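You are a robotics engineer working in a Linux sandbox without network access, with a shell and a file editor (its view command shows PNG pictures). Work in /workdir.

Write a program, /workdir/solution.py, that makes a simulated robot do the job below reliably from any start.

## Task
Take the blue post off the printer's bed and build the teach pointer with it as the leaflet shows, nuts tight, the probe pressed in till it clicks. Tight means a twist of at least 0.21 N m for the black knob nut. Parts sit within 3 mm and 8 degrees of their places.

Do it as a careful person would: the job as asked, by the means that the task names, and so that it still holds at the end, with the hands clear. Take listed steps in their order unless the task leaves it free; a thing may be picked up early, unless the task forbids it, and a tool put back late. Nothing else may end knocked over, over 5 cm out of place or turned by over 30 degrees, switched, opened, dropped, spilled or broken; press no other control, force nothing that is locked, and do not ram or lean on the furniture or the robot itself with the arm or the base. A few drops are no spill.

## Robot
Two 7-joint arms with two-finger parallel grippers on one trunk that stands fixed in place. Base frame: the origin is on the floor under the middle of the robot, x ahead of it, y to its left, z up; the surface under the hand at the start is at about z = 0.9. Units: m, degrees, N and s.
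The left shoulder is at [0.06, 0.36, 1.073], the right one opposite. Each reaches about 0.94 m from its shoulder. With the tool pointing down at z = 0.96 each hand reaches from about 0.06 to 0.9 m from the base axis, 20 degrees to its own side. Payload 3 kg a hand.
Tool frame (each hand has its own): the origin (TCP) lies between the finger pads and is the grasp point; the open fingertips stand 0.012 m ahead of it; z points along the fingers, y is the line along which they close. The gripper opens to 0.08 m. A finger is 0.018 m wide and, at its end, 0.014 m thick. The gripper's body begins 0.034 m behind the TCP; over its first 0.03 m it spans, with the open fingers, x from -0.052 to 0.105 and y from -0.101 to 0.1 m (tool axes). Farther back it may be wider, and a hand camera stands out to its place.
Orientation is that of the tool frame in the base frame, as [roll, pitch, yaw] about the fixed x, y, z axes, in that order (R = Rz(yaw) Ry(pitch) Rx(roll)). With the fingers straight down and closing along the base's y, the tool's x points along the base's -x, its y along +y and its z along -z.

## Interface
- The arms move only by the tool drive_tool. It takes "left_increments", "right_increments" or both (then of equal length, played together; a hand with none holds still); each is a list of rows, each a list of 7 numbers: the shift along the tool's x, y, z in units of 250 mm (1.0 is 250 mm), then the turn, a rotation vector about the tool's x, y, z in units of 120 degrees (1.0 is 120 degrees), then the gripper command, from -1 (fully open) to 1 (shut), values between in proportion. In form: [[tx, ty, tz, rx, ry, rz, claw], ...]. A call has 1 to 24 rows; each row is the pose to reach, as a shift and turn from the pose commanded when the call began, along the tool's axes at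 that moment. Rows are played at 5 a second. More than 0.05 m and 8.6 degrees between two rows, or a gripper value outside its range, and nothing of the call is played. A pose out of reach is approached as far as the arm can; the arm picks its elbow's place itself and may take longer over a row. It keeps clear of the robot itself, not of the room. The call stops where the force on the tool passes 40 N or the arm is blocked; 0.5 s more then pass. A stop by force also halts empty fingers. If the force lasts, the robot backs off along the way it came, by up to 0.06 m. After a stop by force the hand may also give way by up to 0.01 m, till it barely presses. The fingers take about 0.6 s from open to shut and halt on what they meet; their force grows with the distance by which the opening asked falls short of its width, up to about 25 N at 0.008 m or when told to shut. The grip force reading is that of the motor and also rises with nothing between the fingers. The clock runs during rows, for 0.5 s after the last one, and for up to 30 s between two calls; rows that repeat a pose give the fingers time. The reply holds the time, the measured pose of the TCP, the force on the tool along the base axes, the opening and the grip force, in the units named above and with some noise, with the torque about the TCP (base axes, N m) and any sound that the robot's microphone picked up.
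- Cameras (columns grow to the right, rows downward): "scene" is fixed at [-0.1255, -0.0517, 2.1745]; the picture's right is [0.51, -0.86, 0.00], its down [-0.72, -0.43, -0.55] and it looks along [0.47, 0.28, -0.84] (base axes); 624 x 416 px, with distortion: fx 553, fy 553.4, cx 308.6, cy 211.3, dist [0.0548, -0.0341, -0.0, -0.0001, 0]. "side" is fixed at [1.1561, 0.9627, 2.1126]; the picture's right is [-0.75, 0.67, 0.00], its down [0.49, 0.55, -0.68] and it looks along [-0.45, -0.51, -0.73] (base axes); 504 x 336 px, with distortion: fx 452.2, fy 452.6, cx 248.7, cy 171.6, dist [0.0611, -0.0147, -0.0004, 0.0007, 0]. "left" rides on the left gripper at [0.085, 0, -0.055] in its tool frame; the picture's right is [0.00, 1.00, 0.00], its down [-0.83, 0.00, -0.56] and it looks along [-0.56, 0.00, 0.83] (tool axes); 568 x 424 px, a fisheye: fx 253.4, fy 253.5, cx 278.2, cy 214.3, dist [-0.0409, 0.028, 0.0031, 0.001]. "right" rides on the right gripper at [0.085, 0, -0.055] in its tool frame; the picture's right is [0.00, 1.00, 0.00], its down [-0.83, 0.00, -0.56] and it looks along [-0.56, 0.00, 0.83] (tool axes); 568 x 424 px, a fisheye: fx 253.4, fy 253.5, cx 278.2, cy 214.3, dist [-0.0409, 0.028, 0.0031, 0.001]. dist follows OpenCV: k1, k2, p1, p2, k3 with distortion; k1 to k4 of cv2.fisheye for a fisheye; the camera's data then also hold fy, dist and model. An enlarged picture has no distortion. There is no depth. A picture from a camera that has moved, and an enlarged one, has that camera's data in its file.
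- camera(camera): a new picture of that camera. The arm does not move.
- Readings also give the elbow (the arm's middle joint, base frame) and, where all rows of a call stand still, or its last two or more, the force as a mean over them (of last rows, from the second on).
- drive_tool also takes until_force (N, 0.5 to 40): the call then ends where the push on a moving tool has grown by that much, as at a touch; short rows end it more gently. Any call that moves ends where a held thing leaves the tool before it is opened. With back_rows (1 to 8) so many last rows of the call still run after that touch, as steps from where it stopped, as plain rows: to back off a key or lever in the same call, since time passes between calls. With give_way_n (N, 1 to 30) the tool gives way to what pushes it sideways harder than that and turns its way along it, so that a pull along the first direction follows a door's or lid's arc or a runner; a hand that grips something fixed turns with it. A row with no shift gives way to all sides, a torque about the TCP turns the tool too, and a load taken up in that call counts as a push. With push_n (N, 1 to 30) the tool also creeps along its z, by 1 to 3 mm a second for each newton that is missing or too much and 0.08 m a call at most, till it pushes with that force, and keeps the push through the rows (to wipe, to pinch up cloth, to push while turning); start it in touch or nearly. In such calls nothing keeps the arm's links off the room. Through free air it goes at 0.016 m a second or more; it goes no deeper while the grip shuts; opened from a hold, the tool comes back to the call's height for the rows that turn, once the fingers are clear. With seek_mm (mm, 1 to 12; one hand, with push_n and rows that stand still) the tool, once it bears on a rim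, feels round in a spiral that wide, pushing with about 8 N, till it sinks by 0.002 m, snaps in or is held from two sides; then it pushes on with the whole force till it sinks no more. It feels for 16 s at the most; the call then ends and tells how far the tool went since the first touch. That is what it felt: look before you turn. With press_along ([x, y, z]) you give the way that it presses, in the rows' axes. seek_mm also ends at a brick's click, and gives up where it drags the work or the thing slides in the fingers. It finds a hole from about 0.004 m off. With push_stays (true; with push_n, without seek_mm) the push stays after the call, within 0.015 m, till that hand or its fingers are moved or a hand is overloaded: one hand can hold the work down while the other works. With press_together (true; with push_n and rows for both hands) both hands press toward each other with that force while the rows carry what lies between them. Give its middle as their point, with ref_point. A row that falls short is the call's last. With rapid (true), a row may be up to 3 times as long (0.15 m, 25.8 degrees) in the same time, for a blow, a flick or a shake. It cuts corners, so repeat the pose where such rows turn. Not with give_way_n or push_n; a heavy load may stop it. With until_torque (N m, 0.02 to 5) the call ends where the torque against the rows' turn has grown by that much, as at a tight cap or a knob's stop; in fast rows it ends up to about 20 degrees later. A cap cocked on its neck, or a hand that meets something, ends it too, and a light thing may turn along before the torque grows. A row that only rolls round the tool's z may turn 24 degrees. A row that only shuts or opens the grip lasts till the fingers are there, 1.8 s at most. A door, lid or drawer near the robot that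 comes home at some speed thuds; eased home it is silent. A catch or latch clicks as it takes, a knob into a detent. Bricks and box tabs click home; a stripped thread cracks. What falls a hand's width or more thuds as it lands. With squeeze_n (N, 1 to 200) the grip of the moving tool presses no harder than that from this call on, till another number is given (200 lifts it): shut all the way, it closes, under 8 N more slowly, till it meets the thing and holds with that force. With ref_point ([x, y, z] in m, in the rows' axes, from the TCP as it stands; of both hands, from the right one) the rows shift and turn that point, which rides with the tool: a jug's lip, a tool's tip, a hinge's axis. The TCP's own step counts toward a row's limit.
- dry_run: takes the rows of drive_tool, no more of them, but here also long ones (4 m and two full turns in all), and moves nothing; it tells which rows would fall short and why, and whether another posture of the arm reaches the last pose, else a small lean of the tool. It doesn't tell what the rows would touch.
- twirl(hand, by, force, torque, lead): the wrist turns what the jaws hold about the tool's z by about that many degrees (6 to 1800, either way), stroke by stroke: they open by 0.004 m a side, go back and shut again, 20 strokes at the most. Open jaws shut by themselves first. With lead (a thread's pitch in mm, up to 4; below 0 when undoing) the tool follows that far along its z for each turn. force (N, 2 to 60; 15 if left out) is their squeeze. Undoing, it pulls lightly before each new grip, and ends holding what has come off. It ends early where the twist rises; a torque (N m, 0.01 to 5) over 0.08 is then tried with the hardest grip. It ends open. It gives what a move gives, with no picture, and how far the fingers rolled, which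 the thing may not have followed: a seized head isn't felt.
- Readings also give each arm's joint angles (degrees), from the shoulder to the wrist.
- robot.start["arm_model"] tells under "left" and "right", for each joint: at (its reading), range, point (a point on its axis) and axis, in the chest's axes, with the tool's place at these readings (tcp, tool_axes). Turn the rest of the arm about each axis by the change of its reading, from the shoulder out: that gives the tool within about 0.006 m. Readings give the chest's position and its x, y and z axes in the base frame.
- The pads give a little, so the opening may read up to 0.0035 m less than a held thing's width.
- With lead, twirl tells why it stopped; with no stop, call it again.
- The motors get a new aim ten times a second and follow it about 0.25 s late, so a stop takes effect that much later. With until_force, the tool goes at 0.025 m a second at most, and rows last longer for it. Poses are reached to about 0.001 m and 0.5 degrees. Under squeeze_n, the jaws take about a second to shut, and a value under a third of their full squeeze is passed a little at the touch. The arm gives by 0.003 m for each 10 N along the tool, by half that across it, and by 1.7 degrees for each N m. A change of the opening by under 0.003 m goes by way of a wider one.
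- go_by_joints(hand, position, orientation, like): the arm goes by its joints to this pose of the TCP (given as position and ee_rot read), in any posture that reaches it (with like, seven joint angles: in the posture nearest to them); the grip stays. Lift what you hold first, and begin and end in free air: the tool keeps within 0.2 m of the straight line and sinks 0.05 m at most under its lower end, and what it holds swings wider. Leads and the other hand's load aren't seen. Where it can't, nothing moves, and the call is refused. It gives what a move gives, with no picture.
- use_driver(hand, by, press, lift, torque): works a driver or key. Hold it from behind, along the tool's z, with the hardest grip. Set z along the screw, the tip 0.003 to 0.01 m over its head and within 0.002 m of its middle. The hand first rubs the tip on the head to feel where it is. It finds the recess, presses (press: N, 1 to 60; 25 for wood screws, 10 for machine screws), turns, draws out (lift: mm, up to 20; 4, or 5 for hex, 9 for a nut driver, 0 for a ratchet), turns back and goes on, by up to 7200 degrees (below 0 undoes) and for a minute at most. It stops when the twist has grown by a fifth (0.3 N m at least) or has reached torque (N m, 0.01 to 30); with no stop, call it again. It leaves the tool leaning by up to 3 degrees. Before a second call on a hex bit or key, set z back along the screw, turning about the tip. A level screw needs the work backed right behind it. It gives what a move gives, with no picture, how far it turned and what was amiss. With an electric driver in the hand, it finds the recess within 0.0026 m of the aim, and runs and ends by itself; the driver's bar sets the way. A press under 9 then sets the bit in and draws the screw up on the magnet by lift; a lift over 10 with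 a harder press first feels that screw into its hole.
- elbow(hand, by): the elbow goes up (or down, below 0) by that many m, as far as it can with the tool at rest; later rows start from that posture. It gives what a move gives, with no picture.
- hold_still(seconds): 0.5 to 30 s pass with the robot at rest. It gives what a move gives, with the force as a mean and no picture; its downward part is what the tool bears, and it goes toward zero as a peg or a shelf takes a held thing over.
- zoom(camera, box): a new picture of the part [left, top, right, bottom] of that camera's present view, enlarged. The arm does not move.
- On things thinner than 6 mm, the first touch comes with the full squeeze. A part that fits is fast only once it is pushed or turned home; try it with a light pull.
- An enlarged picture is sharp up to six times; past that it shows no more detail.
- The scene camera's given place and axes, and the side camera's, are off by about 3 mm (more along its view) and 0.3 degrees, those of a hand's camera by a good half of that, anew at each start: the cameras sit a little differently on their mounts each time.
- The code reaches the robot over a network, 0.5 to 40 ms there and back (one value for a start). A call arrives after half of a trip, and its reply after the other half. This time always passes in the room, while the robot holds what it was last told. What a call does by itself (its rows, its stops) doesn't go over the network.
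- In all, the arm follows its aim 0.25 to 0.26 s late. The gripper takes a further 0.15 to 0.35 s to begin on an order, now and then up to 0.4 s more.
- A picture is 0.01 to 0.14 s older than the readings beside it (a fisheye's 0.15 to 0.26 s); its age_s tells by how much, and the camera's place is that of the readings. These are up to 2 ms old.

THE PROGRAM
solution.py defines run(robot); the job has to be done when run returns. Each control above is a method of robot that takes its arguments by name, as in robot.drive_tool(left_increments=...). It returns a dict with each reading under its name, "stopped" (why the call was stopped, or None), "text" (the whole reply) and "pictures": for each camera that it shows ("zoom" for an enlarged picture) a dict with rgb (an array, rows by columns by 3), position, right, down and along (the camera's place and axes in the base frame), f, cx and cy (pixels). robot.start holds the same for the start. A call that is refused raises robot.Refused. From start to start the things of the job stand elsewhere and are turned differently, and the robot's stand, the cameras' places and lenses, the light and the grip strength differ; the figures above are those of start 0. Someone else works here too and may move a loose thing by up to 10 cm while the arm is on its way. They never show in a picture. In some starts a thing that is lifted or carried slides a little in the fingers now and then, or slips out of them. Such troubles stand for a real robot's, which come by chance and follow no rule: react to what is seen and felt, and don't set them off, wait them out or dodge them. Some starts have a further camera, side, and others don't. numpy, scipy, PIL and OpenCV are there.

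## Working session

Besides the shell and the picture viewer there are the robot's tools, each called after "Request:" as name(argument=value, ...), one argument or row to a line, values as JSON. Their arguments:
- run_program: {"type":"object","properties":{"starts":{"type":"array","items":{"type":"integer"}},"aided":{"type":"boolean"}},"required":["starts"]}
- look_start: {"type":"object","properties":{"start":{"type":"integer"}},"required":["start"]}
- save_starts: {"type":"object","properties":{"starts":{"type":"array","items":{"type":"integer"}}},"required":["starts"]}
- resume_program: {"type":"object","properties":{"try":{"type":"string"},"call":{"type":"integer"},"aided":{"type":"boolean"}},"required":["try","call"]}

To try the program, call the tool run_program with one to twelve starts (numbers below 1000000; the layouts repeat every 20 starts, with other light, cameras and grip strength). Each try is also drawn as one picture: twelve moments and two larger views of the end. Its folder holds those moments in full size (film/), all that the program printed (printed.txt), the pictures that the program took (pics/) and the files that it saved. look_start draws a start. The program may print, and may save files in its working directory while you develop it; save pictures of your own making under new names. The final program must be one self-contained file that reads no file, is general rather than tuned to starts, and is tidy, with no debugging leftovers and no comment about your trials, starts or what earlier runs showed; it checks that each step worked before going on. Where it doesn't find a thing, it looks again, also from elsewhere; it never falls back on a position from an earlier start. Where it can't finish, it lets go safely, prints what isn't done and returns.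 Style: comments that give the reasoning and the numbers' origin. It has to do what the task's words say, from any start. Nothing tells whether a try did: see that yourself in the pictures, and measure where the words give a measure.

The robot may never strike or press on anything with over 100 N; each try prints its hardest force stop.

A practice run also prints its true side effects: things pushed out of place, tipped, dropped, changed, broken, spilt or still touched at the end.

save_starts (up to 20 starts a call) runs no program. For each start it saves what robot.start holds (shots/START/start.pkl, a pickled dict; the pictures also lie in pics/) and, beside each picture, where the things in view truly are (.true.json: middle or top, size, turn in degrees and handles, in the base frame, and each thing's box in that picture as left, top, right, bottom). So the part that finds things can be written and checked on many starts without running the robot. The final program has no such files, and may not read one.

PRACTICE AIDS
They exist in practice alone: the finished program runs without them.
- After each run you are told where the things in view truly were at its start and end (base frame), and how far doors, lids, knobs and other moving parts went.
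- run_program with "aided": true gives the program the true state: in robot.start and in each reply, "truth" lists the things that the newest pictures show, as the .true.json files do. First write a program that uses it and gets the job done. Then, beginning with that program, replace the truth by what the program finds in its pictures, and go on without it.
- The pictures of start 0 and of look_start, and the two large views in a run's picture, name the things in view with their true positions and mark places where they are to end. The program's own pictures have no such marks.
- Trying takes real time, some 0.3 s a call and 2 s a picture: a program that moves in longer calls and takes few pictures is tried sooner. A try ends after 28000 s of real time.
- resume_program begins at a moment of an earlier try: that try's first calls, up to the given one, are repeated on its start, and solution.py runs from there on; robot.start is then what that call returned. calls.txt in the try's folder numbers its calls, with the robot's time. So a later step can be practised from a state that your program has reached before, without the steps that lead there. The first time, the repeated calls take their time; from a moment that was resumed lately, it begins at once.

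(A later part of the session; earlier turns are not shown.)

```bash
cd /workdir; cat src/50_room.py src/55_crew.py
```

```text
# ---------------------------------------------------------------- the parts, and ways to hold them

# tool: the tool's pose in the part's frame. The same grip can be had every so many degrees round the part.
Grip = namedtuple('Grip', 'cost tool width every', defaults=[15])

PAD = np.array([(-9, -40, -6), (9, 40, 12)]) * MM   # what lies between the pads
FINGER_PLAY = 7 * MM                # the fingers come and go this much wider than the part
APPROACH = 45 * MM                  # from this far back the camera sees the part past the fingers
FAR = 25 * MM                       # more room than this is no better
LEANS = (0, 10, -10, 20, -20, 33, -33, 45, -45, 57, -57, 68, -68, 79, -79, 90, -90, 123, -123, 135, -135, 147, -147, 180)


def box_gap(points, boxes):
    """From the boxes to the nearest of the points (3 x n), counted along their axes, up to FAR."""
    low, high = boxes.astype(points.dtype).transpose(1, 0, 2)[..., None]
    points = points.compress(((points > low.min(0) - FAR) & (points < high.max(0) + FAR)).all(0), axis=1)
    return float(np.maximum(low - points, points - high).max(1).min(initial=FAR))


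def grips_across(solid, width, band, heights, yaw=0):
    """Grips across a round band (width, and from and to which height, in mm) of a solid, at any lean.

    The pads touch the band along a line. The longer it is, the better the part is kept from tipping.
    """
    touched = np.outer(np.arange(*band, 0.5) + 0.25, UP) * MM
    hand = np.concatenate([finger_boxes(width * MM + FINGER_PLAY), BULK])
    offsets = [(0, back) for back in (2.5, 5, 7.5, 10.5, 13)] + [(aside, back) for aside in (5, -5) for back in (4, 8)]
    grips = []
    for (rank, height), (aside, back), lean in itertools.product(enumerate(heights), offsets, LEANS):
        tool = tool_pose(height * MM * UP, yaw, lean) * Pose(np.array([aside, 0, -back]) * MM)
        on_pad = tool.inv()(touched)
        length = 0.5 * ((on_pad > PAD[0]) & (on_pad < PAD[1])).all(1).sum()
        if length >= 6 and box_gap(tool.inv()(solid.skin).T, hand) > 3 * MM:
            grips.append(Grip(6 / length + 0.04 * back + 0.1 * abs(aside) + 0.15 * rank, tool, width * MM))
    return grips


class Part:
    """A part of the kit.

    seats: where it belongs in the stand's frame (mm). base: the part that guides it there (None: the stand).
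    entry: how far it goes on to that (mm), stiff: how much of this takes a twist or a push.
    period: the turn after which it looks the same (15 stands for round). rests: the tilts at which it can lie still.
    colour: its hue in degrees, or for a grey one its range of brightness.
    """

    def __init__(self, name, solid, colour, grips, seats, base, entry, stiff=0, period=15, rests=(0, 90, 180)):
        self.name, self.solid, self.colour, self.base = name, solid, colour, base
        self.grips = sorted(grips, key=lambda grip: grip.cost)
        self.seats, self.entry, self.stiff = np.array(seats) * MM, entry * MM, stiff * MM
        self.period, self.rests = period, rests
        self.pose, self.doubtful = None, True                               # doubtful: to be looked at before anything else
        self.spins = [0] if solid is YOKE else range(0, period, 15)         # all others can be gripped all round

    def alike(self, pose, spins=(0,)):
        """The pose spun by each of the spins, and all poses in which the part looks the same as in those."""
        return [pose.spun(spin + again) for spin in spins for again in range(0, 360, self.period)]

    def coloured(self, hsv):
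        """Which pixels could be the part's. The margins allow for a camera's colour cast."""
        hue, saturation, value = np.moveaxis(hsv, -1, 0)
        if isinstance(self.colour, tuple):
            return (saturation < 0.3) & (value >= self.colour[0]) & (value <= self.colour[1])
        return (np.abs(wrap(hue - self.colour)) < 11) & (saturation > 0.35)

    def resting(self, at, yaw, tilt):
        """Its pose on the floor, with its middle over the point at."""
        R = turn('z', yaw) @ turn('y', tilt)
        return Pose(at - np.r_[(R @ self.solid.middle)[:2], (self.solid.skin @ R[2]).min()], R)


def kit():
    """The parts in the leaflet's order."""
    # Where the tray's rim leaves no room beside the adapter, the fingertips take two of its pins instead.
    by_two_pins = [Grip(1.5 + 0.03 * abs(lean), tool_pose(np.r_[PINS[1:].mean(0), 12.8 + 0.17 * abs(lean)] * MM, PIN_BEARING + flip, lean)
                        .backed(12 * MM), 48.5 * MM, 120) for flip in (0, 180) for lean in (0, 10, -10)]
    adapter = Part('pin adapter', ADAPTER, 22, grips_across(ADAPTER, 60, (0, 11.5), (6, 9)) + by_two_pins,
                   [(0, 0, 26)], None, 6, period=360)
    post = Part('blue post', POST, 197, grips_across(POST, 32, (52, 134), (115, 96, 68)),
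                [(0, 0, 38)], adapter, 9.5, period=120, rests=(0, 98))
    # The yoke goes down over the whole post, so for that it is held by one end, the hand leaning away.
    by_the_end = [Grip(1.5 + 0.03 * lean, tool_pose(np.array([0, 66, 5]) * MM, -90, lean).backed(2 * MM), 27 * MM) for lean in (8, 12, 17)]
    yoke = Part('yoke', YOKE, 48, grips_across(YOKE, 59, (0, 10), (5,), 90) + by_the_end,
                [(0, 0, 68)], None, 108, period=180, rests=(0,))
    nut_grips = grips_across(NUT, 28, (8.3, 18.6), (13.5, 16.5))
    nuts = [Part('knob nut', NUT, (0, 0.47), nut_grips, [(0, -STUD_Y, 78), (0, STUD_Y, 78)], None, 6.8,
                 stiff=6, rests=(0, 50, 90, 180)) for _ in range(2)]
    collar = Part('collar', COLLAR, (0.25, 1), grips_across(COLLAR, 46.5, (12, 51), (32, 42, 48)),
                  [(0, 0, 78)], post, 98, rests=(0, 96, 180))
    cap = Part('cap', CAP, 132, grips_across(CAP, 41.5, (1, 22.5), (12, 17)), [(0, 0, 152)], post, 24)
    probe = Part('probe', PROBE, (0.1, 0.7), grips_across(PROBE, 13, (10.5, 35.6), (24, 30, 16)),
                 [(0, 0, 181)], cap, 10.3, stiff=6, rests=(0, 90))
    guard = Part('guard', GUARD, 4, grips_across(GUARD, 20, (0, 44.7), (24, 36, 12)), [(0, 0, 191)], probe, 42.5)
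    return [adapter, post, yoke, *nuts, collar, cap, probe, guard]


# ---------------------------------------------------------------- the bench, and room to move over it

class Bench:
    """What is known of where things are. A part that is held, or lost, has no pose."""

    def __init__(self, arms):
        self.tray = self.stand = self.leaflet = self.bed = None
        self.arms, self.parts, self.built = arms, kit(), []
        # The arms' own columns, which get wider at the shoulder, stand close to the table's edge.
        self.columns = np.vstack([arm.chain.points[0] + at_height(ring(0.09 if z < -0.07 else 0.13, 60), z)
                                  for arm in arms for z in spaced(-0.18, 0.08, 12 * MM)])

    @property
    def due(self):
        """The next part to be built in."""
        return next((part for part in self.parts if part not in self.built), None)

    def move_stand(self, pose):
        for part in self.built:
            part.pose = pose * self.stand.inv() * part.pose
        self.stand = pose

    def things(self, *without):
        """The tray and what is on and round it, as (solid, pose)."""
        return [(TRAY, self.tray), (TRAY_FITTINGS, self.tray), (STAND, self.stand),
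                *[(part.solid, part.pose) for part in self.parts if part.pose and part not in without]]

    def skin(self, *without):
        """All to keep off. While the part that is due is lost, it may well be on its seat."""
        things, due = self.things(*without), self.due
        if due and not due.pose and due not in (*without, *[arm.load for arm in self.arms]):
            things += [(due.solid, seat) for seat in self.seats(due)]
        return np.vstack([self.columns, self.leaflet(LEAFLET_SKIN), self.bed(PRINTER_SKIN),
                          *[pose(solid.skin) for solid, pose in things]])

    def seats(self, part):
        """Where the part belongs. The two nuts are alike, so each may take the stud that the other has left free."""
        others = [other.pose.p for other in self.parts if other.solid is part.solid and other is not part and other.pose]
        seats = [self.stand * Pose(seat) for seat in part.seats]
        return [seat for seat in seats if all(np.linalg.norm(seat.p - other) > 15 * MM for other in others)]

    def seat_of(self, part):
        """The seat that the part is on, if any. The task allows 3 mm and 8 degrees; a nut counts once it is on its thread."""
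        for seat in self.seats(part) if part.pose else ():
            off = seat.inv() * part.pose
            higher = off.p[2] - np.clip(off.p[2], 0, part.entry * (part.solid is NUT))
            turned = abs(wrap(off.yaw, part.period)) if part.period > 15 else 0
            if np.linalg.norm([*off.p[:2], higher]) < 2.6 * MM and max(off.tilt, turned) < 6:
                return seat
        return None

    def in_the_open(self, points, eye):
        """Which points are seen against the table, and not in or behind the printer or the leaflet with its pictures."""
        blocks = [(self.bed, block) for block in PRINTER_BLOCKS] + [(self.leaflet, bounds(LEAFLET_SKIN))]
        behind = eye + (points - eye) * (eye[2] - TABLE) / (eye[2] - points[:, 2:])
        return (~np.any([np.less(*crossing(block, pose.inv()(points), pose.inv()(eye))) for pose, block in blocks], 0)
                & (self.tray.inv()(behind)[:, 0] > (TABLE_EDGE + 4) * MM))

    def can_rest(self, part, pose):
        """Whether the part could stay like that: over the table, not sunk into it, and lying on or against something."""
        points = pose(part.solid.skin)
        if (points[:, 2] - self.floor(points)).min() < -5.5 * MM or self.tray.inv()(pose(part.solid.middle))[0] < TABLE_EDGE * MM:
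            return False
        props = np.vstack([self.bed(PRINTER_SKIN), *[place(solid.skin) for solid, place in self.things(part)]])
        return bool((points[:, 2] < self.clutter(points)).any()
                    or np.isfinite(cKDTree(points).query(props, distance_upper_bound=6 * MM)[0]).any())

    def on_tray(self, points):
        return (np.abs(self.tray.inv()(points)[..., :2]) < np.array(TRAY_INSIDE) * MM).all(-1)

    def floor(self, points):
        """The height of the tray's floor or the table under the points."""
        return TABLE + TRAY_FLOOR * MM * self.on_tray(points)

    def clutter(self, points):
        """The height up to which there may be things unknown: flat tools round the tray, cups farther to the side."""
        aside = np.abs(self.tray.inv()(points)[..., 1]) > 0.47
        return TABLE + np.where(self.on_tray(points), TRAY_FLOOR + 3, np.where(aside, 120, 24)) * MM


Way = namedtuple('Way', 'cost arm stops posture')   # stops: (tool pose, opening), joined by straight lines

# The least gaps, to things and to the floor: at a grip, for a look, and in a swing (over any small part).
ROOM_TO_GRIP = np.array([1.5, 0.8]) * MM
ROOM_TO_LOOK = np.array([20, 50]) * MM
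ROOM_TO_SWING = np.array([15, 58]) * MM
EXIT_STEP = 12 * MM


def corners_of(path):
    """The path's ends, and the points at which it turns."""
    return path[:1] + [b for a, b, c in zip(path, path[1:], path[2:]) if not np.allclose(b - a, c - b)] + path[1:][-1:]


class Space:
    """What one arm has to keep off, as a cloud of points."""

    CORNERS = lattice([0, 1], [0, 1], [0, 1]), np.arange(3)

    def __init__(self, bench, arm, *without):
        self.bench, self.arm = bench, arm
        points = bench.skin(*without)
        self.tree = cKDTree(points, balanced_tree=False)
        self.points = np.ascontiguousarray(points[points[:, 2].argsort()].T, np.float32)

    def gaps(self, tool, opening, load=None):
        """From the hand, and the points of its load, to the nearest thing and down to the floor."""
        R, p, gaps = tool.R.astype(np.float32), tool.p.astype(np.float32)[:, None], []
        if load is not None:
            load = tool(load)
            gaps.append([self.tree.query(load, distance_upper_bound=FAR)[0].min(), (load[:, 2] - self.bench.floor(load)).min()])
        for boxes, floor, doubt in ((finger_boxes(opening), self.bench.floor, 0), (BULK, self.bench.clutter, 3 * MM)):
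            corners = tool(boxes[:, self.CORNERS[0], self.CORNERS[1]].reshape(-1, 3))
            first, last = self.points[2].searchsorted(np.float32(bounds(corners[:, 2]) + [-FAR, FAR]))
            gaps.append([box_gap(R.T @ (self.points[:, first:last] - p), boxes) - doubt, (corners[:, 2] - floor(corners)).min()])
        return np.min(gaps, 0)

    def strain(self, postures, reached):
        """The cost of postures; endless for those that miss their pose or put the forearm into something."""
        middles = self.arm.chain.link_middles(postures)
        to_things = self.tree.query(middles, distance_upper_bound=0.12)[0]
        gaps = np.minimum(to_things, middles[..., 2] - self.bench.clutter(middles)).min(1) - LINK_RADIUS
        return np.where(reached & (gaps > 5 * MM), self.arm.chain.strain(postures) + 10 * MM / np.maximum(gaps, MM), np.inf)

    def crowding(self, stops, least):
        """A cost for how narrow the way through the stops is; endless where it has less room than least."""
        between = [(pose, opening) for (a, _), (b, opening) in zip(stops, stops[1:]) for pose in line(a, b, 15 * MM, 8)[:-1]]
        narrowest = np.full(2, FAR)
        for pose, opening in stops + between:
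            gaps = self.gaps(pose, opening)
            if (gaps < least).any():
                return np.inf
            narrowest = np.minimum(narrowest, gaps)
        return float((1 / narrowest - 1 / FAR) @ [4 * MM, 0.6 * MM])

    def easiest(self, options, least=ROOM_TO_GRIP, bound=np.inf):
        """Of the options (cost, stops), the Way that costs least with strain and crowding. None if none is under bound."""
        arm, best = self.arm, None
        options = [(cost + arm.bad_luck(stops[0][0]), stops) for cost, stops in options if cost < bound]
        # The cheap tests come first: the room at the second stop, which is the narrowest, then the posture at the first.
        options = [(cost, self.crowding(stops[:2][-1:], least), stops) for cost, stops in options]
        options = [option for option in options if option[0] + option[1] < bound]
        if not options:
            return None
        postures, reached = arm.chain.postures([stops[0][0] for _, _, stops in options])
        strains = (self.strain(postures, reached) + 0.05 * np.abs(postures - arm.joints).max(1)).reshape(len(options), -1)
        postures = postures.reshape(len(options), -1, 7)[range(len(options)), strains.argmin(1)]
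        ranked = sorted(zip(options, strains.min(1), postures), key=lambda item: item[0][0] + item[0][1] + item[1])
        for (cost, crowding, stops), strain, posture in ranked:
            if cost + crowding + strain >= bound:
                break
            cost += self.crowding(stops, least)
            if cost + strain < bound:
                cost += max(strain, self.strain(*arm.chain.solve(posture, [tool for tool, _ in stops])).max())
                if cost < bound:
                    bound, best = cost, Way(cost, arm, stops, posture)
        return best

    def way_out(self, tool, posture, load):
        """To where the arm can be drawn in, by steps along the base's axes, mostly up: (poses, posture at the end)."""
        steps, prices = np.array([(0, 0, 1), (-1, 0, 0), (0, 1, 0), (0, -1, 0), (1, 0, 0)]), (-0.5, 0.3, 1, 1, 1.3)
        # Where the way begins in a narrow place, it only must not get narrower.
        least = np.minimum(self.gaps(tool, self.arm.opening, load) - MM, 5 * MM)
        queue, seen = [(0, (0, 0, 0), [], posture)], {(0, 0, 0)}
        while queue and len(seen) < 2000:
            cost, cell, before, posture = heapq.heappop(queue)
            path = [*before, np.array(cell) * EXIT_STEP]
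            if self.can_swing(posture, self.arm.chain.drawn_in(posture, 1), load):
                return [tool.shifted(shift) for shift in corners_of(path)], posture
            tools = [tool.shifted(path[-1] + step * EXIT_STEP) for step in steps]
            postures, reached = self.arm.chain.solve(posture, tools, 3)
            for cell, price, pose, posture, strain in zip(map(tuple, cell + steps), prices, tools, postures, self.strain(postures, reached)):
                if cell not in seen and cell[2] * EXIT_STEP < 0.3:
                    seen.add(cell)
                    gaps = self.gaps(pose, self.arm.opening, load)
                    if (gaps >= least).all() and np.isfinite(strain):
                        heapq.heappush(queue, (cost + price + 6 * MM / max(gaps[0], MM), cell, path, posture))
        raise Trouble(f'the {self.arm.side} hand is hemmed in at {np.round(tool.p, 3)}')

    def exits(self, tool, posture, load):
        """Ways out that go on up, or back toward the robot, by different lengths; the shortest first."""
        poses, posture = self.way_out(tool, posture, load)
        exits = [(0, poses, posture)]
        for direction in unit([(0, 0, 1), (-1, 0, 1), (-1, 0, 0)]):
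            tools = [poses[-1].shifted(length * direction) for length in np.arange(1, 17) * 15 * MM]
            postures, reached = self.arm.chain.solve(posture, tools)
            for k, strain in enumerate(self.strain(postures, reached)):
                if np.isinf(strain) or (self.gaps(tools[k], self.arm.opening, load) < ROOM_TO_SWING / [2, 1]).any():
                    break
                exits += [(k, [*poses, tools[k]], postures[k])] * (k % 4 == 3)
        return [way[1:] for way in sorted(exits, key=lambda way: way[0])]

    def can_swing(self, first, last, load):
        """Whether the way by the joints between two postures is clear."""
        postures = np.linspace(first, last, int(np.abs(last - first).max() / np.radians(2)) + 2)
        _, _, p, R = self.arm.chain.forward(postures)
        likeliest_first = sorted(range(len(p)), key=lambda i: (i > 3, -(i & -i)))
        return (all((self.gaps(Pose(p[i], R[i]), self.arm.opening, load) >= ROOM_TO_SWING).all() for i in likeliest_first)
                and np.isfinite(self.strain(postures, True)).all())

    def route(self, way):
        """To the way's first stop: the poses out of here, the postures to swing through, and the poses that lead in there.

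        Where no direct swing is clear, the arm is drawn in for it, more and more.
        """
        arm = self.arm
        load = arm.held(arm.load.solid.sparse_skin) if arm.load else None
        sides = self.exits(arm.aim, arm.joints, load), self.exits(way.stops[0][0], way.posture, load)
        for share in (0, 0.35, 0.7, 1):
            ends = [((poses, posture, arm.chain.drawn_in(posture, share)) for poses, posture in exits)
                    for exits in sides]
            ends = [itertools.islice((end for end in side if self.can_swing(*end[1:], load)), 8) for side in ends]
            for (out, _, first), (back_in, posture, last) in itertools.product(*ends):
                if self.can_swing(first, last, load):
                    return out, [first, last, posture], back_in[::-1]
        raise Trouble(f'the {arm.side} arm has no clear way to {np.round(way.stops[0][0].p, 3)}')


# ---------------------------------------------------------------- both arms together

class Crew:
    """Gets one arm at a time to where it is needed, while the other waits out of the way."""

    def __init__(self, robot):
        self.arms = [Arm(robot, 'left'), Arm(robot, 'right')]
        self.bench = Bench(self.arms)
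        self.working = None         # the way that an arm is on or was on last; None when both are parked

    def waiting_place(self, arm):
        """Beside the work and higher than anything there."""
        return tool_pose((0.3, -0.56 * arm.chain.hand, TABLE + 0.43))

    def travel(self, way):
        """Go to the way's first stop."""
        arm = way.arm
        if self.working and self.working.arm is not arm:
            self.park()
        self.working = way
        out, postures, back_in = Space(self.bench, arm).route(way)
        if out[1:]:
            arm.move(*out[1:])
        arm.swing(postures, back_in[0])
        if back_in[1:]:
            arm.move(*back_in[1:])
        if not arm.load and abs(arm.opening - way.stops[0][1]) > 1.5 * MM:
            arm.set_opening(way.stops[0][1])

    def park(self):
        if self.working:
            arm = self.working.arm
            place = self.waiting_place(arm)
            postures, reached = arm.chain.postures([place])
            self.travel(Way(0, arm, [(place, arm.opening)], postures[np.where(reached, arm.chain.strain(postures), np.inf).argmin()]))
            self.working = None

    def easiest(self, options_of, least, arms=None):
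        """The easiest way for one of the arms; the one at work is preferred. options_of(space) gives an arm's options."""
        best = None
        for arm in arms or self.arms:
            space, change = Space(self.bench, arm), float(not self.working or self.working.arm is not arm)
            options = [(cost + change, stops) for cost, stops in options_of(space)]
            best = space.easiest(options, least, best.cost if best else np.inf) or best
        return best
```

```bash
cd /workdir; cat src/60_plan.py
```

```text
# ---------------------------------------------------------------- choosing grips and places

Goal = namedtuple('Goal', 'is_seat places')         # places: (cost, the part's pose, how far above it to begin)

HOVER = 9 * MM                      # a held part waits this far over what it is to go on to
MOST_LEAN = 95                      # degrees from straight down
STROKES = (100, 70, 45)             # degrees that a nut is turned by at a time, as the post leaves room


def lean_cost(tool):
    """Fingers pointing down and closing level are best."""
    lean, roll = np.degrees(np.arccos(np.clip(tool.R[2, [2, 1]], -1, 1))) - [180, 90]
    return (lean / 50) ** 2 + (roll / 20) ** 2 if abs(lean) < MOST_LEAN and abs(roll) < 40 else np.inf


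def turned_about(centre, degrees, pose):
    """The pose turned about the vertical through centre."""
    return upright(centre, degrees) * pose.shifted(-centre)


def leaving(tool, width):
    """The stops at which the fingers let go and draw back."""
    return [(tool, width + FINGER_PLAY), (tool.backed(APPROACH), width + FINGER_PLAY)]


def best_over(grips, ends, search, enough=40):
    """The cheapest Way that search(grip, bound) finds.

    Grips are tried from the least leaning on, as judged at ends (lists of the part's poses), and only a few
    more once one works.
    """
    leans = [sum(min(lean_cost(pose * grip.tool) for pose in poses) for poses in ends) for grip in grips]
    best, bound = None, np.inf
    for lean, grip in sorted(zip(leans, grips), key=lambda item: item[0] + item[1].cost):
        if lean + grip.cost >= bound or not enough:
            break
        way = search(grip, bound - grip.cost)
        if way:
            best, bound = way, grip.cost + way.cost - 0.1
        enough -= best is not None
    return best


class Planner:
    def __init__(self, bench, arms):
        self.bench, self.arms = bench, arms

    def seat_goal(self, part):
        # The post's top would meet the hand's body before the collar is down, so that may slide the last bit alone.
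        shorts = np.array([0, 13, 19, 25] if part.solid is COLLAR else [0]) * MM
        return Goal(True, [(30 * short, seat.raised(short), part.entry + HOVER - short)
                           for seat in self.bench.seats(part) for short in shorts])

    def ground_plan(self, part):
        """All that takes up room on the tray, seen from above."""
        return cKDTree(np.vstack([pose(solid.skin)[:, :2] for solid, pose in self.bench.things(part) if solid is not TRAY]))

    def rest_goal(self, part, tilt):
        """The freest spots on the tray, for the part to rest at that tilt; away from here and from parts needed sooner."""
        bench = self.bench
        radius = np.hypot(*part.resting(np.zeros(3), 0, tilt)(part.solid.skin).T[:2]).max()
        inside = np.array(TRAY_INSIDE) * MM
        flat = lattice(*[spaced(-half, half, 10 * MM) for half in inside])
        spots = bench.tray(at_height(flat, TRAY_FLOOR * MM))
        to_things = self.ground_plan(part).query(spots[:, :2])[0] - radius
        to_rim = (inside - np.abs(flat)).min(1) - radius
        sooner = [other.pose.p for other in bench.parts[:bench.parts.index(part) + 1] if other.pose] + [bench.stand.p]
        costs = (np.where((to_things > 8 * MM) & (to_rim > 4 * MM), 0, np.inf)
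                 + 2 * np.maximum(1 - to_things / 0.05, 0) ** 2 + np.maximum(1 - to_rim / 0.025, 0) ** 2
                 + 3 * np.maximum(1 - cKDTree(sooner).query(spots)[0] / 0.17, 0))
        places = []
        while np.isfinite(costs.min()) and len(places) < (48 if tilt % 180 else 7):
            cost, spot = costs.min(), spots[costs.argmin()]
            places += [(cost, part.resting(spot, yaw, tilt), 25 * MM) for yaw in range(0, 360 if tilt % 180 else 1, 30)]
            costs[np.linalg.norm(spots - spot, axis=1) < 35 * MM] = np.inf
        return Goal(False, places)

    def perch_goal(self, yoke):
        """Places where the yoke leans on the tray's rim, with an end sticking out for the fingers to get round."""
        ground, places = self.ground_plan(yoke), []
        fingers = lattice([-47, -40, 40, 47], [-9, 0, 9], [0]) * MM
        footprint = np.vstack([yoke.solid.sparse_skin, fingers])
        spaces = [Space(self.bench, arm, yoke) for arm in self.arms]
        for (yaw, (along, out)), over in itertools.product(zip((0, 90, 180, 270), [TRAY_INSIDE, TRAY_INSIDE[::-1]] * 2), (46, 33)):
            slope = np.degrees(np.arcsin((TRAY_RIM - TRAY_FLOOR) / (over + yoke.solid.box[1, 1] / MM)))
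            on_rim = Pose(R=turn('x', slope)) * Pose((0, -over * MM, 0))
            for x in spaced(51 - along, along - 51, 12):
                pose = self.bench.tray * upright((0, 0, 0), yaw) * Pose(np.array([x, out, TRAY_RIM]) * MM) * on_rim
                room = ground.query(pose(footprint)[:, :2])[0].min()
                # The grip by the end, which this is all for, has to be possible there.
                ways = [self.pick_way(space, yoke, [pose], yoke.grips[-2]) for space in spaces if room > 3 * MM]
                places += [(8 * MM / room + min(way.cost for way in ways if way), pose, 25 * MM)] if any(ways) else []
        return Goal(False, sorted(places, key=lambda place: place[0])[:16])

    def rest_goals(self, part, tilt):
        """Where to put a part that can't go to its seat as it is: each a step nearer that than the next."""
        if part.solid is YOKE:
            yield self.perch_goal(part)
        if part.solid is not YOKE or tilt > 30:
            yield self.rest_goal(part, 0)
        if tilt > 30 and len(part.rests) > 1:
            yield self.rest_goal(part, min(part.rests, key=lambda rest: abs(rest - 95)))
        if tilt > 130:
            yield self.rest_goal(part, 180)

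    def goals(self, part):
        return itertools.chain([self.seat_goal(part)], self.rest_goals(part, part.pose.tilt))

    def in_the_way(self, part):
        """The loose parts, nearest first, without which there would be a grip for this one."""
        loose = [other for other in self.bench.parts if other is not part and other.pose and other not in self.bench.built]
        for other in sorted(loose, key=lambda other: np.linalg.norm(other.pose.p - part.pose.p)):
            pose, other.pose = other.pose, None
            possible = any(self.choose_pick(part, goal) for goal in self.goals(part))
            other.pose = pose
            if possible:
                yield other

    def lift(self, part):
        """How far the part has to go straight up to be free of what it stands in or on."""
        own = part.pose(part.solid.skin)
        middle = part.pose(part.solid.middle)[:2]
        radius = np.linalg.norm(own[:, :2] - middle, axis=1).max()
        rest = np.vstack([pose(solid.skin) for solid, pose in self.bench.things(part)])
        top = rest[np.linalg.norm(rest[:, :2] - middle, axis=1) < radius, 2].max(initial=0)
        return max(top - own[:, 2].min() + HOVER, 14 * MM)

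    def pick_way(self, space, part, poses, grip, lift=14 * MM, bound=np.inf):
        tools = [pose * grip.tool for pose in poses]
        return space.easiest([(lean_cost(tool), leaving(tool, grip.width)[::-1] + [(tool, grip.width), (tool.raised(lift), grip.width)])
                              for tool in tools], bound=bound)

    def place_way(self, space, part, goal, held, width, spins=(0,), bound=np.inf):
        """The easiest way to put the part, held like that, at one of the goal's places."""
        options, grip = [], held.inv()
        for cost, place, rise in goal.places:
            for tool in [pose * grip for pose in part.alike(place, spins)]:
                total, stops = cost + lean_cost(tool), [(tool.raised(rise), width), (tool, width)]
                if total >= bound:
                    continue
                if goal.is_seat and part.solid is NUT:
                    ends = [turned_about(place.p, -stroke, tool) for stroke in STROKES[:2]]
                    options += [(total + rank, stops + [(end, width)] + leaving(end, width)) for rank, end in enumerate(ends)]
                else:
                    options.append((total, stops + leaving(tool, width)))
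        return space.easiest(options, bound=bound)

    def choose_pick(self, part, goal):
        """The way to grip the part from which it can be put at one of the goal's places, both with the least trouble."""
        spaces, lift = [Space(self.bench, arm, part) for arm in self.arms], self.lift(part)
        grips = part.grips[-3:] if goal.is_seat and part.solid is YOKE else part.grips
        ends = [part.alike(pose, part.spins) for pose in [part.pose] + [place for _, place, _ in goal.places[:1]]]

        def search(grip, bound):
            found, spins = None, [spin for spin in part.spins if spin % grip.every == 0]
            # On the seat the part's turn about its axis counts, so pick and place have to agree in it.
            pairs = [([spin], [spin]) for spin in spins] if goal.is_seat else [(spins, part.spins)]
            for (here, there), space in itertools.product(pairs, spaces):
                pick = self.pick_way(space, part, part.alike(part.pose, here), grip, lift, bound)
                place = pick and self.place_way(space, part, goal, grip.tool.inv(), grip.width, there, bound - pick.cost)
                if place:
                    found = pick._replace(cost=pick.cost + place.cost)
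                    bound = found.cost - 0.1
            return found

        return best_over(grips, ends, search) if goal.places else None

    def stroke_way(self, nut, seat):
        """The easiest way to turn a nut that is on its stud, all the way down."""
        spaces, poses = [Space(self.bench, arm, nut) for arm in self.arms], nut.alike(seat)

        def search(grip, bound):
            options = [(lean_cost(tool) + rank, leaving(tool, grip.width)[::-1] + leaving(turned_about(seat.p, -stroke, tool), grip.width))
                       for tool in [pose * grip.tool for pose in poses] for rank, stroke in enumerate(STROKES)]
            return min(filter(None, [space.easiest(options, bound=bound) for space in spaces]), key=lambda way: way.cost, default=None)

        # The twist that the fingers can give hangs on the grip, so that counts threefold.
        return best_over([grip._replace(cost=3 * grip.cost) for grip in nut.grips], [poses], search)
```

```bash
cd /workdir; cat src/70_find.py
```

```text
# ---------------------------------------------------------------- finding things

FLAT = spread(8, 8, 0, 0, 0, 5)                 # for what stands flat on a known floor
ON_FLOOR = spread(5, 5, 1, 3, 3, 20)            # for a part at rest, seen from one side
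ANYHOW = spread(5, 5, 5, 12, 12, 20)            # for a part seen from two sides
IN_HAND = spread(2, 1, 2, 2, 8, 2)              # along the tool's axes: it can slide and turn between the pads
ON_SEAT = spread(0.7, 0.7, 0.7, 1, 1, 2)
GOOD, SOUND, FAIR = 0.55, 0.43, 0.35            # shares of a thing's edges that match the pictures


def likeness(part, view, point):
    """How much each pixel looks like the part. A grey one has to stand out from the floor as well."""
    return np.float32(part.coloured(view.hsv) * (view.stands_out(point) if isinstance(part.colour, tuple) else 1))


def colour_match(part, pose, views, others, around=True):
    """1 where all that the part would cover in the pictures has its colour, and a band round that is unlike it."""
    sums = np.zeros((2, 2))
    for view in views:
        free = ~view.covered(others, 2 * MM)
        inner, near, far = (view.covered([(part.solid, pose)], margin * MM) & free for margin in (0, 2, 7))
        sums += [(part.coloured(view.hsv)[inner].sum(), inner.sum()),
                 (likeness(part, view, pose.p)[far & ~near].sum(), (far & ~near).sum())]
    inside, outside = sums[:, 0] / np.maximum(sums[:, 1], 30)
    return min(inside / 0.7, 1) * min(1.25 - outside * around, 1)


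def every_way_up(part, middle):
    """Poses round a middle, some 20 degrees apart."""
    turns = [turn('z', yaw) @ turn('y', tilt) @ turn('z', spin)
             for tilt in range(0, 91 if part.solid is YOKE else 181, 18)
             for yaw in np.linspace(0, 360, int(19 * np.sin(np.radians(tilt))) + 1, endpoint=False)
             for spin in (range(0, 180, 18) if part.solid is YOKE else [0])]
    return [Pose(middle - R @ part.solid.skin.mean(0), R) for R in turns]


class Finder:
    def __init__(self, crew):
        self.crew, self.bench = crew, crew.bench
        self.decoys = []            # (solid, place) of what looked like a part from afar and was none

    def bring_camera(self, points, earlier, distance, elevations=(55, 70, 40, 85, 25), apart=45, arms=None):
        """Go to where little is in the way of the points, apart (degrees) from the earlier views. Gives the arm."""
        middle = bounds(points).mean(0)
        radius = min(np.linalg.norm(points - middle, axis=1).max(), 45 * MM)

        def options(distance, space):
            arm = space.arm
            for (rank, elevation), yaw in itertools.product(enumerate(elevations), range(0, 360, 30)):
                tool = arm.viewpoint(middle, distance, yaw, elevation)
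                sight = unit(tool(arm.mount.p) - middle)
                if all(angle_between(sight, view.eye - middle) >= apart for view in earlier):
                    clear = space.tree.query(middle + np.outer(np.linspace(radius + 15 * MM, distance, 20), sight))[0].min()
                    hidden = hand_hides(tool.inv()(points), arm.mount.p, arm.opening).mean()
                    yield 0.25 * rank + 5 * max(1 - clear / radius, 0) + 8 * hidden, [(tool, arm.opening)]

        for farther in (1, 1.2, 1.45):
            way = self.crew.easiest(functools.partial(options, farther * distance), ROOM_TO_LOOK, arms)
            if way:
                self.crew.travel(way)
                way.arm.settle()
                return way.arm
        raise Trouble(f'no camera gets a view of {np.round(middle, 2)}')

    def look_at(self, points, *where, **how):
        return self.bring_camera(points, *where, **how).zoom(points)

    # ------------------------------------------------------------ the fixtures and the cameras

    def find_bench(self):
        """From over the table's near edge one picture shows the tray, the stand, the leaflet and the printer."""
        bench, (left, right) = self.bench, self.crew.arms
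        for arm in (right, left):
            arm.move(tool_pose((0.36, arm.aim.p[1], TABLE + 0.43)), pace=30 * MM)
        right.move(self.crew.waiting_place(right), pace=40 * MM)
        for x, y in [(0.36, 0.05), (0.4, -0.1), (0.4, 0.2), (0.3, 0.0)]:
            left.move(tool_pose((x, y, TABLE + 0.38)), pace=30 * MM)
            left.settle()
            views = [left.look()]
            self.centre_on_fingers(views[0])

            def near(solid, place, reach, step):
                return best_fit(views, solid, [place.spun(yaw) for yaw in range(-20, 21, 4)], reach, step, FLAT, tries=3)

            shares = np.zeros(4)
            shares[0], bench.tray = near(TRAY, upright((0.45, 0, TABLE)), 0.2, 8 * MM)
            shares[1], bench.stand = near(STAND, bench.tray.raised(TRAY_FLOOR * MM), 0.04, 3 * MM)
            shares[2], bench.leaflet = near(LEAFLET, bench.tray * Pose((0, 0.32, 0)), 0.06, 4 * MM)
            shares[3], bench.bed = near(BED, bench.tray * Pose((0.36, 0, 0)), 0.06, 4 * MM)
            log('bench', shares, bench.tray, bench.stand, bench.leaflet, bench.bed)
            if shares.min() > 0.2 and shares[1] > GOOD:
                self.crew.working = Way(0, left, [(left.aim, left.opening)], left.joints)
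                return
        raise Trouble('the tray, the stand, the leaflet or the printer was not found')

    def centre_on_fingers(self, view):
        """Correct the camera's place on the hand by where it sees its own open fingers."""
        share, pose = best_fit([view], SEAMS, [view.tool], 6 * MM, 1.5 * MM, spread(5, 5, 5), axes=view.tool.R)
        if share > GOOD:
            view.arm.mount = pose.inv() * view.tool * view.arm.mount

    def calibrate(self, arm):
        """Correct the camera's aim, too: seen from two sides, the stand has to come out at the same place."""
        bench, views = self.bench, []
        for _ in range(2):
            views.append(self.look_at(bench.stand(STAND.corners), views, 0.24, (55, 65, 45), apart=55, arms=[arm]))
        fingers = arm.look()
        for _ in range(3):
            self.centre_on_fingers(fingers)
            share, bench.stand = fit(views, STAND, bench.stand, FLAT, 4 * MM, mount_unsure=spread(0, 0, 0, 0.3, 0.3, 0.3))
        log('calibrated', arm.side, share, bench.stand, arm.mount)
        if share < FAIR:
            raise Trouble('the stand does not look as it should')

    def find_post_on_bed(self, post):
        """Gives whether it is there."""
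        bench, views = self.bench, []
        for distance in (0.36, 0.3, 0.33, 0.3):
            volume = bench.bed(lattice([-85, 85], [-85, 85], [BED_TOP, BED_TOP + 140]) * MM)
            views.append(self.look_at(volume, views[-1:], distance, (35, 25, 45), apart=20))
            on_bed, bench.bed = best_fit(views, BED, [bench.bed.spun(yaw) for yaw in (-6, -3, 0, 3, 6)], 0.03, 3 * MM, FLAT)
            spots = bench.bed(at_height(lattice([-48, 0, 48], [-48, 0, 48]), BED_TOP) * MM)
            share, pose = self.match(post, views, [upright(spot) for spot in spots], 27 * MM, spread(5, 5, 0.5))
            if share < SOUND:
                lying = [post.resting(spot, yaw, post.rests[1]) for spot in spots for yaw in range(0, 360, 15)]
                share, pose = self.match(post, views, lying, 27 * MM, ON_FLOOR, tries=5)
            log('bed', on_bed, bench.bed, share, pose)
            if share > SOUND and len(views) > 1:
                post.pose, post.doubtful = self.spin(post, views, pose)[1], False
                return True
        return False

    # ------------------------------------------------------------ matching a part

    def match(self, part, views, starts, reach, unsure, step=3 * MM, tries=2, axes=np.eye(3)):
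        """The best fit of a part at rest: (share, pose), the share cut down where the colour is wrong or it could not lie so."""
        others = self.bench.things(part)
        found = [(share * (1 if self.bench.can_rest(part, pose) else 0.3), pose)
                 for share, pose in fits(views, part.solid, starts, reach, step, unsure, others, axes, tries=tries)]
        share, pose = max(found, key=lambda item: item[0])
        return share * colour_match(part, pose, views, others), pose

    def spin(self, part, views, pose):
        """Find how a part that is nearly round is turned about its axis."""
        starts = [pose.spun(spin) for spin in range(0, part.period, 6)]
        return self.match(part, views, starts, 1.5 * MM, spread(1, 1, 0.5, 0.5, 0.5, 5), 1.5 * MM, 4, pose.R)

    def settled(self, part, pose):
        """A part that is all but flat on the floor is flat on it."""
        middle = pose(part.solid.middle)
        for tilt, up in ((0, UP), (180, -UP)):
            R = swing(pose.axis, up) @ pose.R
            flat = Pose(np.r_[middle[:2], self.bench.floor(middle)] - np.r_[(R @ part.solid.middle)[:2], (part.solid.skin @ R[2]).min()], R)
            if abs(pose.tilt - tilt) < 4.5 and abs(flat(part.solid.middle)[2] - middle[2]) < 1.8 * MM:
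                return flat
        return pose

    # ------------------------------------------------------------ from afar

    def survey(self, earlier=()):
        """Pictures from high up that together cover the tray and the table round it; from other sides than earlier ones."""
        views = []
        for y in (0.23, 0.03, -0.17, -0.37):
            tiles = [self.bench.tray(lattice(np.linspace(-0.105, 0.105, 5) + x, np.linspace(-0.115, 0.115, 5) + y, [0])) for x in (-0.045, 0.135)]
            arm = self.bring_camera(np.vstack(tiles), earlier[len(views):][:1], 0.3, (73, 62, 85), apart=25)
            views += [arm.zoom(tile, 0) for tile in tiles]
        return views

    def spots(self, part, views):
        """Places on the floor, likeliest first, where the pictures show something like the part that is not yet known."""
        step, bench = 5 * MM, self.bench
        xs, ys = np.arange(-0.16, 0.26, step), np.arange(-0.47, 0.36, step)
        cells = bench.tray(at_height(lattice(xs, ys), 14 * MM))
        sums = np.zeros((len(cells), 2))
        for view in views:
            free = np.float32(~view.covered(bench.things(part), 3 * MM))
            shown = view.shows(cells) & bench.in_the_open(cells, view.eye)
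            sums[shown] += sample(np.dstack([free * likeness(part, view, bench.tray.p), free]), view.project(cells[shown]))
        heat = (sums[:, 0] / np.maximum(sums[:, 1], 0.7)).reshape(len(xs), -1)
        heat = cv2.GaussianBlur(heat, (0, 0), 0.4 * part.solid.radius / step).ravel() * self.nearness(part, cells)
        spots = []
        while len(spots) < 6 and heat.max() > 0.04:
            spots.append(cells[heat.argmax()])
            heat[np.linalg.norm(cells - spots[-1], axis=1) < part.solid.radius + 12 * MM] = 0
        return [np.r_[spot[:2], bench.floor(spot)] for spot in spots]

    def nearness(self, part, points):
        """How likely places are for a part: less so away from the tray, and not at all where a decoy is."""
        outside = np.maximum(np.abs(self.bench.tray.inv()(points)[..., :2]) - np.array(TRAY_INSIDE) * MM, 0)
        likely = np.exp(-(outside ** 2).sum(-1) / 0.2 ** 2)
        for solid, place in self.decoys:
            likely = likely * ((solid is not part.solid) | (np.linalg.norm((points - place)[..., :2], axis=-1) > 20 * MM))
        return likely

    def hints(self, part):
        """Where the part is kept on the tray, and where it would be had it fallen toward its seat."""
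        homes = {YOKE: [(*np.mean(YOKE_RESTS, 0), TRAY_RIM)], PROBE: [(*PROBE_CUP, TRAY_FLOOR)]}.get(part.solid, [])
        return ([self.bench.tray * Pose(np.array(home) * MM) for home in homes]
                + [seat.raised(up) for seat in self.bench.seats(part) for up in (0, 8 * MM) if part is self.bench.due])

    def candidates(self, part, views):
        """What may be the part in the survey's pictures: (score, pose), best first."""
        found = [self.match(part, views, [hint], 6 * MM, ON_FLOOR, 2 * MM) for hint in self.hints(part)]
        spots = self.spots(part, views)
        for tilts, spot in itertools.product([part.rests[:1], part.rests[1:]], spots):
            if max([score for score, _ in found], default=0) > GOOD:
                break
            seeing = [view for view in views if view.shows(spot[None]).all()]
            headings = range(0, 180, 10) if part.solid is YOKE else [0]
            starts = [part.resting(spot, yaw, tilt) for tilt in tilts for yaw in (range(0, 360, 20) if tilt % 180 else headings)]
            if starts and seeing:
                share, pose = self.match(part, seeing, starts, 0.6 * part.solid.radius + 12 * MM, ON_FLOOR, tries=3)
                if 15 < part.period != 180:
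                    share, pose = self.spin(part, seeing, pose)
                found.append((share * self.nearness(part, pose(part.solid.middle)) * (1 if pose.tilt < 20 else 0.85), pose))
        return sorted([item for item in found if item[0] > 0.15], key=lambda item: -item[0])

    def take_stock(self, views, *without):
        """Bring the places of the loose parts up to date; those with a colour of their own first."""
        loose = [part for part in self.bench.parts if part not in (*without, *self.bench.built)]
        for part in sorted(loose, key=lambda part: (isinstance(part.colour, tuple), -part.solid.radius)):
            if not part.pose or self.match(part, views, [part.pose], 0, spread(1, 1, 1))[0] < FAIR:
                part.pose = None
                score, pose = (self.candidates(part, views) or [(0, None)])[0]
                part.pose = pose and self.settled(part, pose)
                part.doubtful = score < GOOD or pose.tilt > 4.5
                log('stock', part.name, score, part.pose)

    # ------------------------------------------------------------ from close by

    def measure(self, part, guess, trusted):
        """Look from two sides at where the part seems to be. Gives whether it is there, and if so keeps its pose."""
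        part.pose, views = guess, []
        for _ in range(2):
            views.append(self.look_at(guess(part.solid.corners), views, 0.17 + part.solid.radius))
        part.pose = None
        step = max(part.solid.radius / 12, 2 * MM)
        share, pose = self.match(part, views, [guess], 4 * step, ANYHOW, step)
        if share < GOOD or not trusted:
            other = self.match(part, views, every_way_up(part, self.middle_of_colour(part, views, guess)), 3 * step, ANYHOW, step, 8)
            share, pose = max((share, pose), other, key=lambda found: found[0])
            if 15 < part.period != 180:
                share, pose = self.spin(part, views, pose)
        log('measured', part.name, share, pose)
        if share > SOUND:
            part.pose, part.doubtful = self.settled(part, pose), False
        return share > SOUND

    def middle_of_colour(self, part, views, guess):
        """The middle of the space near the guess in which all the views show something like the part."""
        middle, radius = guess(part.solid.middle), part.solid.radius
        cells = middle + lattice(*[np.linspace(-1.5, 1.5, 25) * radius] * 3)
        weight = np.exp(-((cells - middle) ** 2).sum(1) / (1.5 * radius) ** 2) * (cells[:, 2] > TABLE)
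        for view in views:
            weight *= sample(likeness(part, view, middle)[..., None], view.project(cells))[:, 0] ** 2 + 1e-4
        return weight @ cells / weight.sum()

    def locate(self, part):
        """Find the part: where it is thought to be, else anywhere on the bench."""
        if part.pose and self.measure(part, part.pose, True):
            return
        views = []
        for _ in range(2):
            views = self.survey(views)
            self.take_stock(views, part)
            for _, pose in self.candidates(part, views)[:3]:
                place = pose(part.solid.middle)
                if self.nearness(part, place) and self.measure(part, pose, False):
                    return
                self.decoys.append((part.solid, place))
        self.decoys.clear()
        raise Trouble(f'the {part.name} was not found')

    def check_from_hover(self, part, arm):
        """Measure the part once more, with the hand just short of it."""
        arm.settle()
        flat = min(part.pose.tilt, 180 - part.pose.tilt) < 0.01
        share, pose = self.match(part, [arm.zoom(part.pose(part.solid.corners))], [part.pose], 8 * MM, FLAT if flat else ON_FLOOR, 2 * MM)
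        log('hover', part.name, share, pose, (pose.p - part.pose.p) / MM)
        if share < FAIR:
            part.doubtful = True
            raise Trouble(f'the {part.name} is not where it was')
        part.pose = pose

    def check_in_hand(self, arm, also=np.zeros((0, 3))):
        """Measure how the load sits in the fingers. Gives the picture, which shows the points also, too."""
        arm.settle()
        part, tool = arm.load, arm.pose
        view = arm.zoom(np.vstack([tool(arm.held(part.solid.corners)), also]), 4 * MM)
        pads = tool * Pose(PAD.mean(0))

        def swung(angles, reach, step, tries):
            starts = [pads * Pose(R=turn('y', angle)) * pads.inv() * tool * arm.held for angle in angles]
            return best_fit([view], part.solid, starts, reach, step, IN_HAND, self.bench.things(), tool.R, pads.p, tries)

        share, pose = swung([0], 3 * MM, 1.5 * MM, 1)
        if share < GOOD or part.solid is YOKE:
            # Another pose has to match clearly better than the one expected.
            other = swung(range(-96, 97, 4), 10 * MM, 2 * MM, 5)
            share, pose = other if other[0] > share + 0.05 else (share, pose)
        log('in hand', part.name, share, pose, arm.held.step_to(tool.inv() * pose) * [1e3, 1e3, 1e3, 57, 57, 57])
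        if share < FAIR:
            raise Trouble(f'the {part.name} is not to be made out in the fingers')
        arm.held = tool.inv() * pose
        return view

    # ------------------------------------------------------------ what is built

    def shows_seated(self, part, views):
        """Whether the pictures show the part on its seat. Its guide centres it, so it is its height that is in doubt."""
        seat = min(self.bench.seats(part), key=lambda seat: np.linalg.norm(seat.p - part.pose.p))
        down = [] if part.solid is NUT else [upright([*part.pose.p[:2], seat.p[2]], part.pose.yaw)]
        share, pose = max((fit(views, part.solid, start, ON_SEAT, 3 * MM, self.bench.things(part)) for start in [part.pose, *down]),
                          key=lambda found: found[0])
        share *= colour_match(part, pose, views, self.bench.things(part), around=False)
        log('seated', part.name, share, pose)
        if share > FAIR:
            part.pose = pose
        return share > FAIR and self.bench.seat_of(part) is not None

    def check_assembly(self):
        """Measure the stand anew, and take from the list of built parts those last ones that are not on their seats."""
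        bench, views = self.bench, []
        for _ in range(2):
            views.append(self.look_at(bench.stand(STAND.corners), views, 0.24, (45, 55, 35, 65)))
        share, pose = best_fit(views, STAND, [bench.stand.spun(yaw) for yaw in range(-12, 13, 3)], 18 * MM, 3 * MM, FLAT, bench.things()[3:])
        log('stand', share, pose)
        if share > FAIR:
            bench.move_stand(pose)
        while bench.built:
            part, views = bench.built[-1], []
            for _ in range(3):
                views.append(self.look_at(part.pose(part.solid.corners), views, 0.17 + part.solid.radius, (40, 55, 25, 70)))
                if self.shows_seated(part, views[-2:]):
                    return
            bench.built.pop().doubtful = True
```

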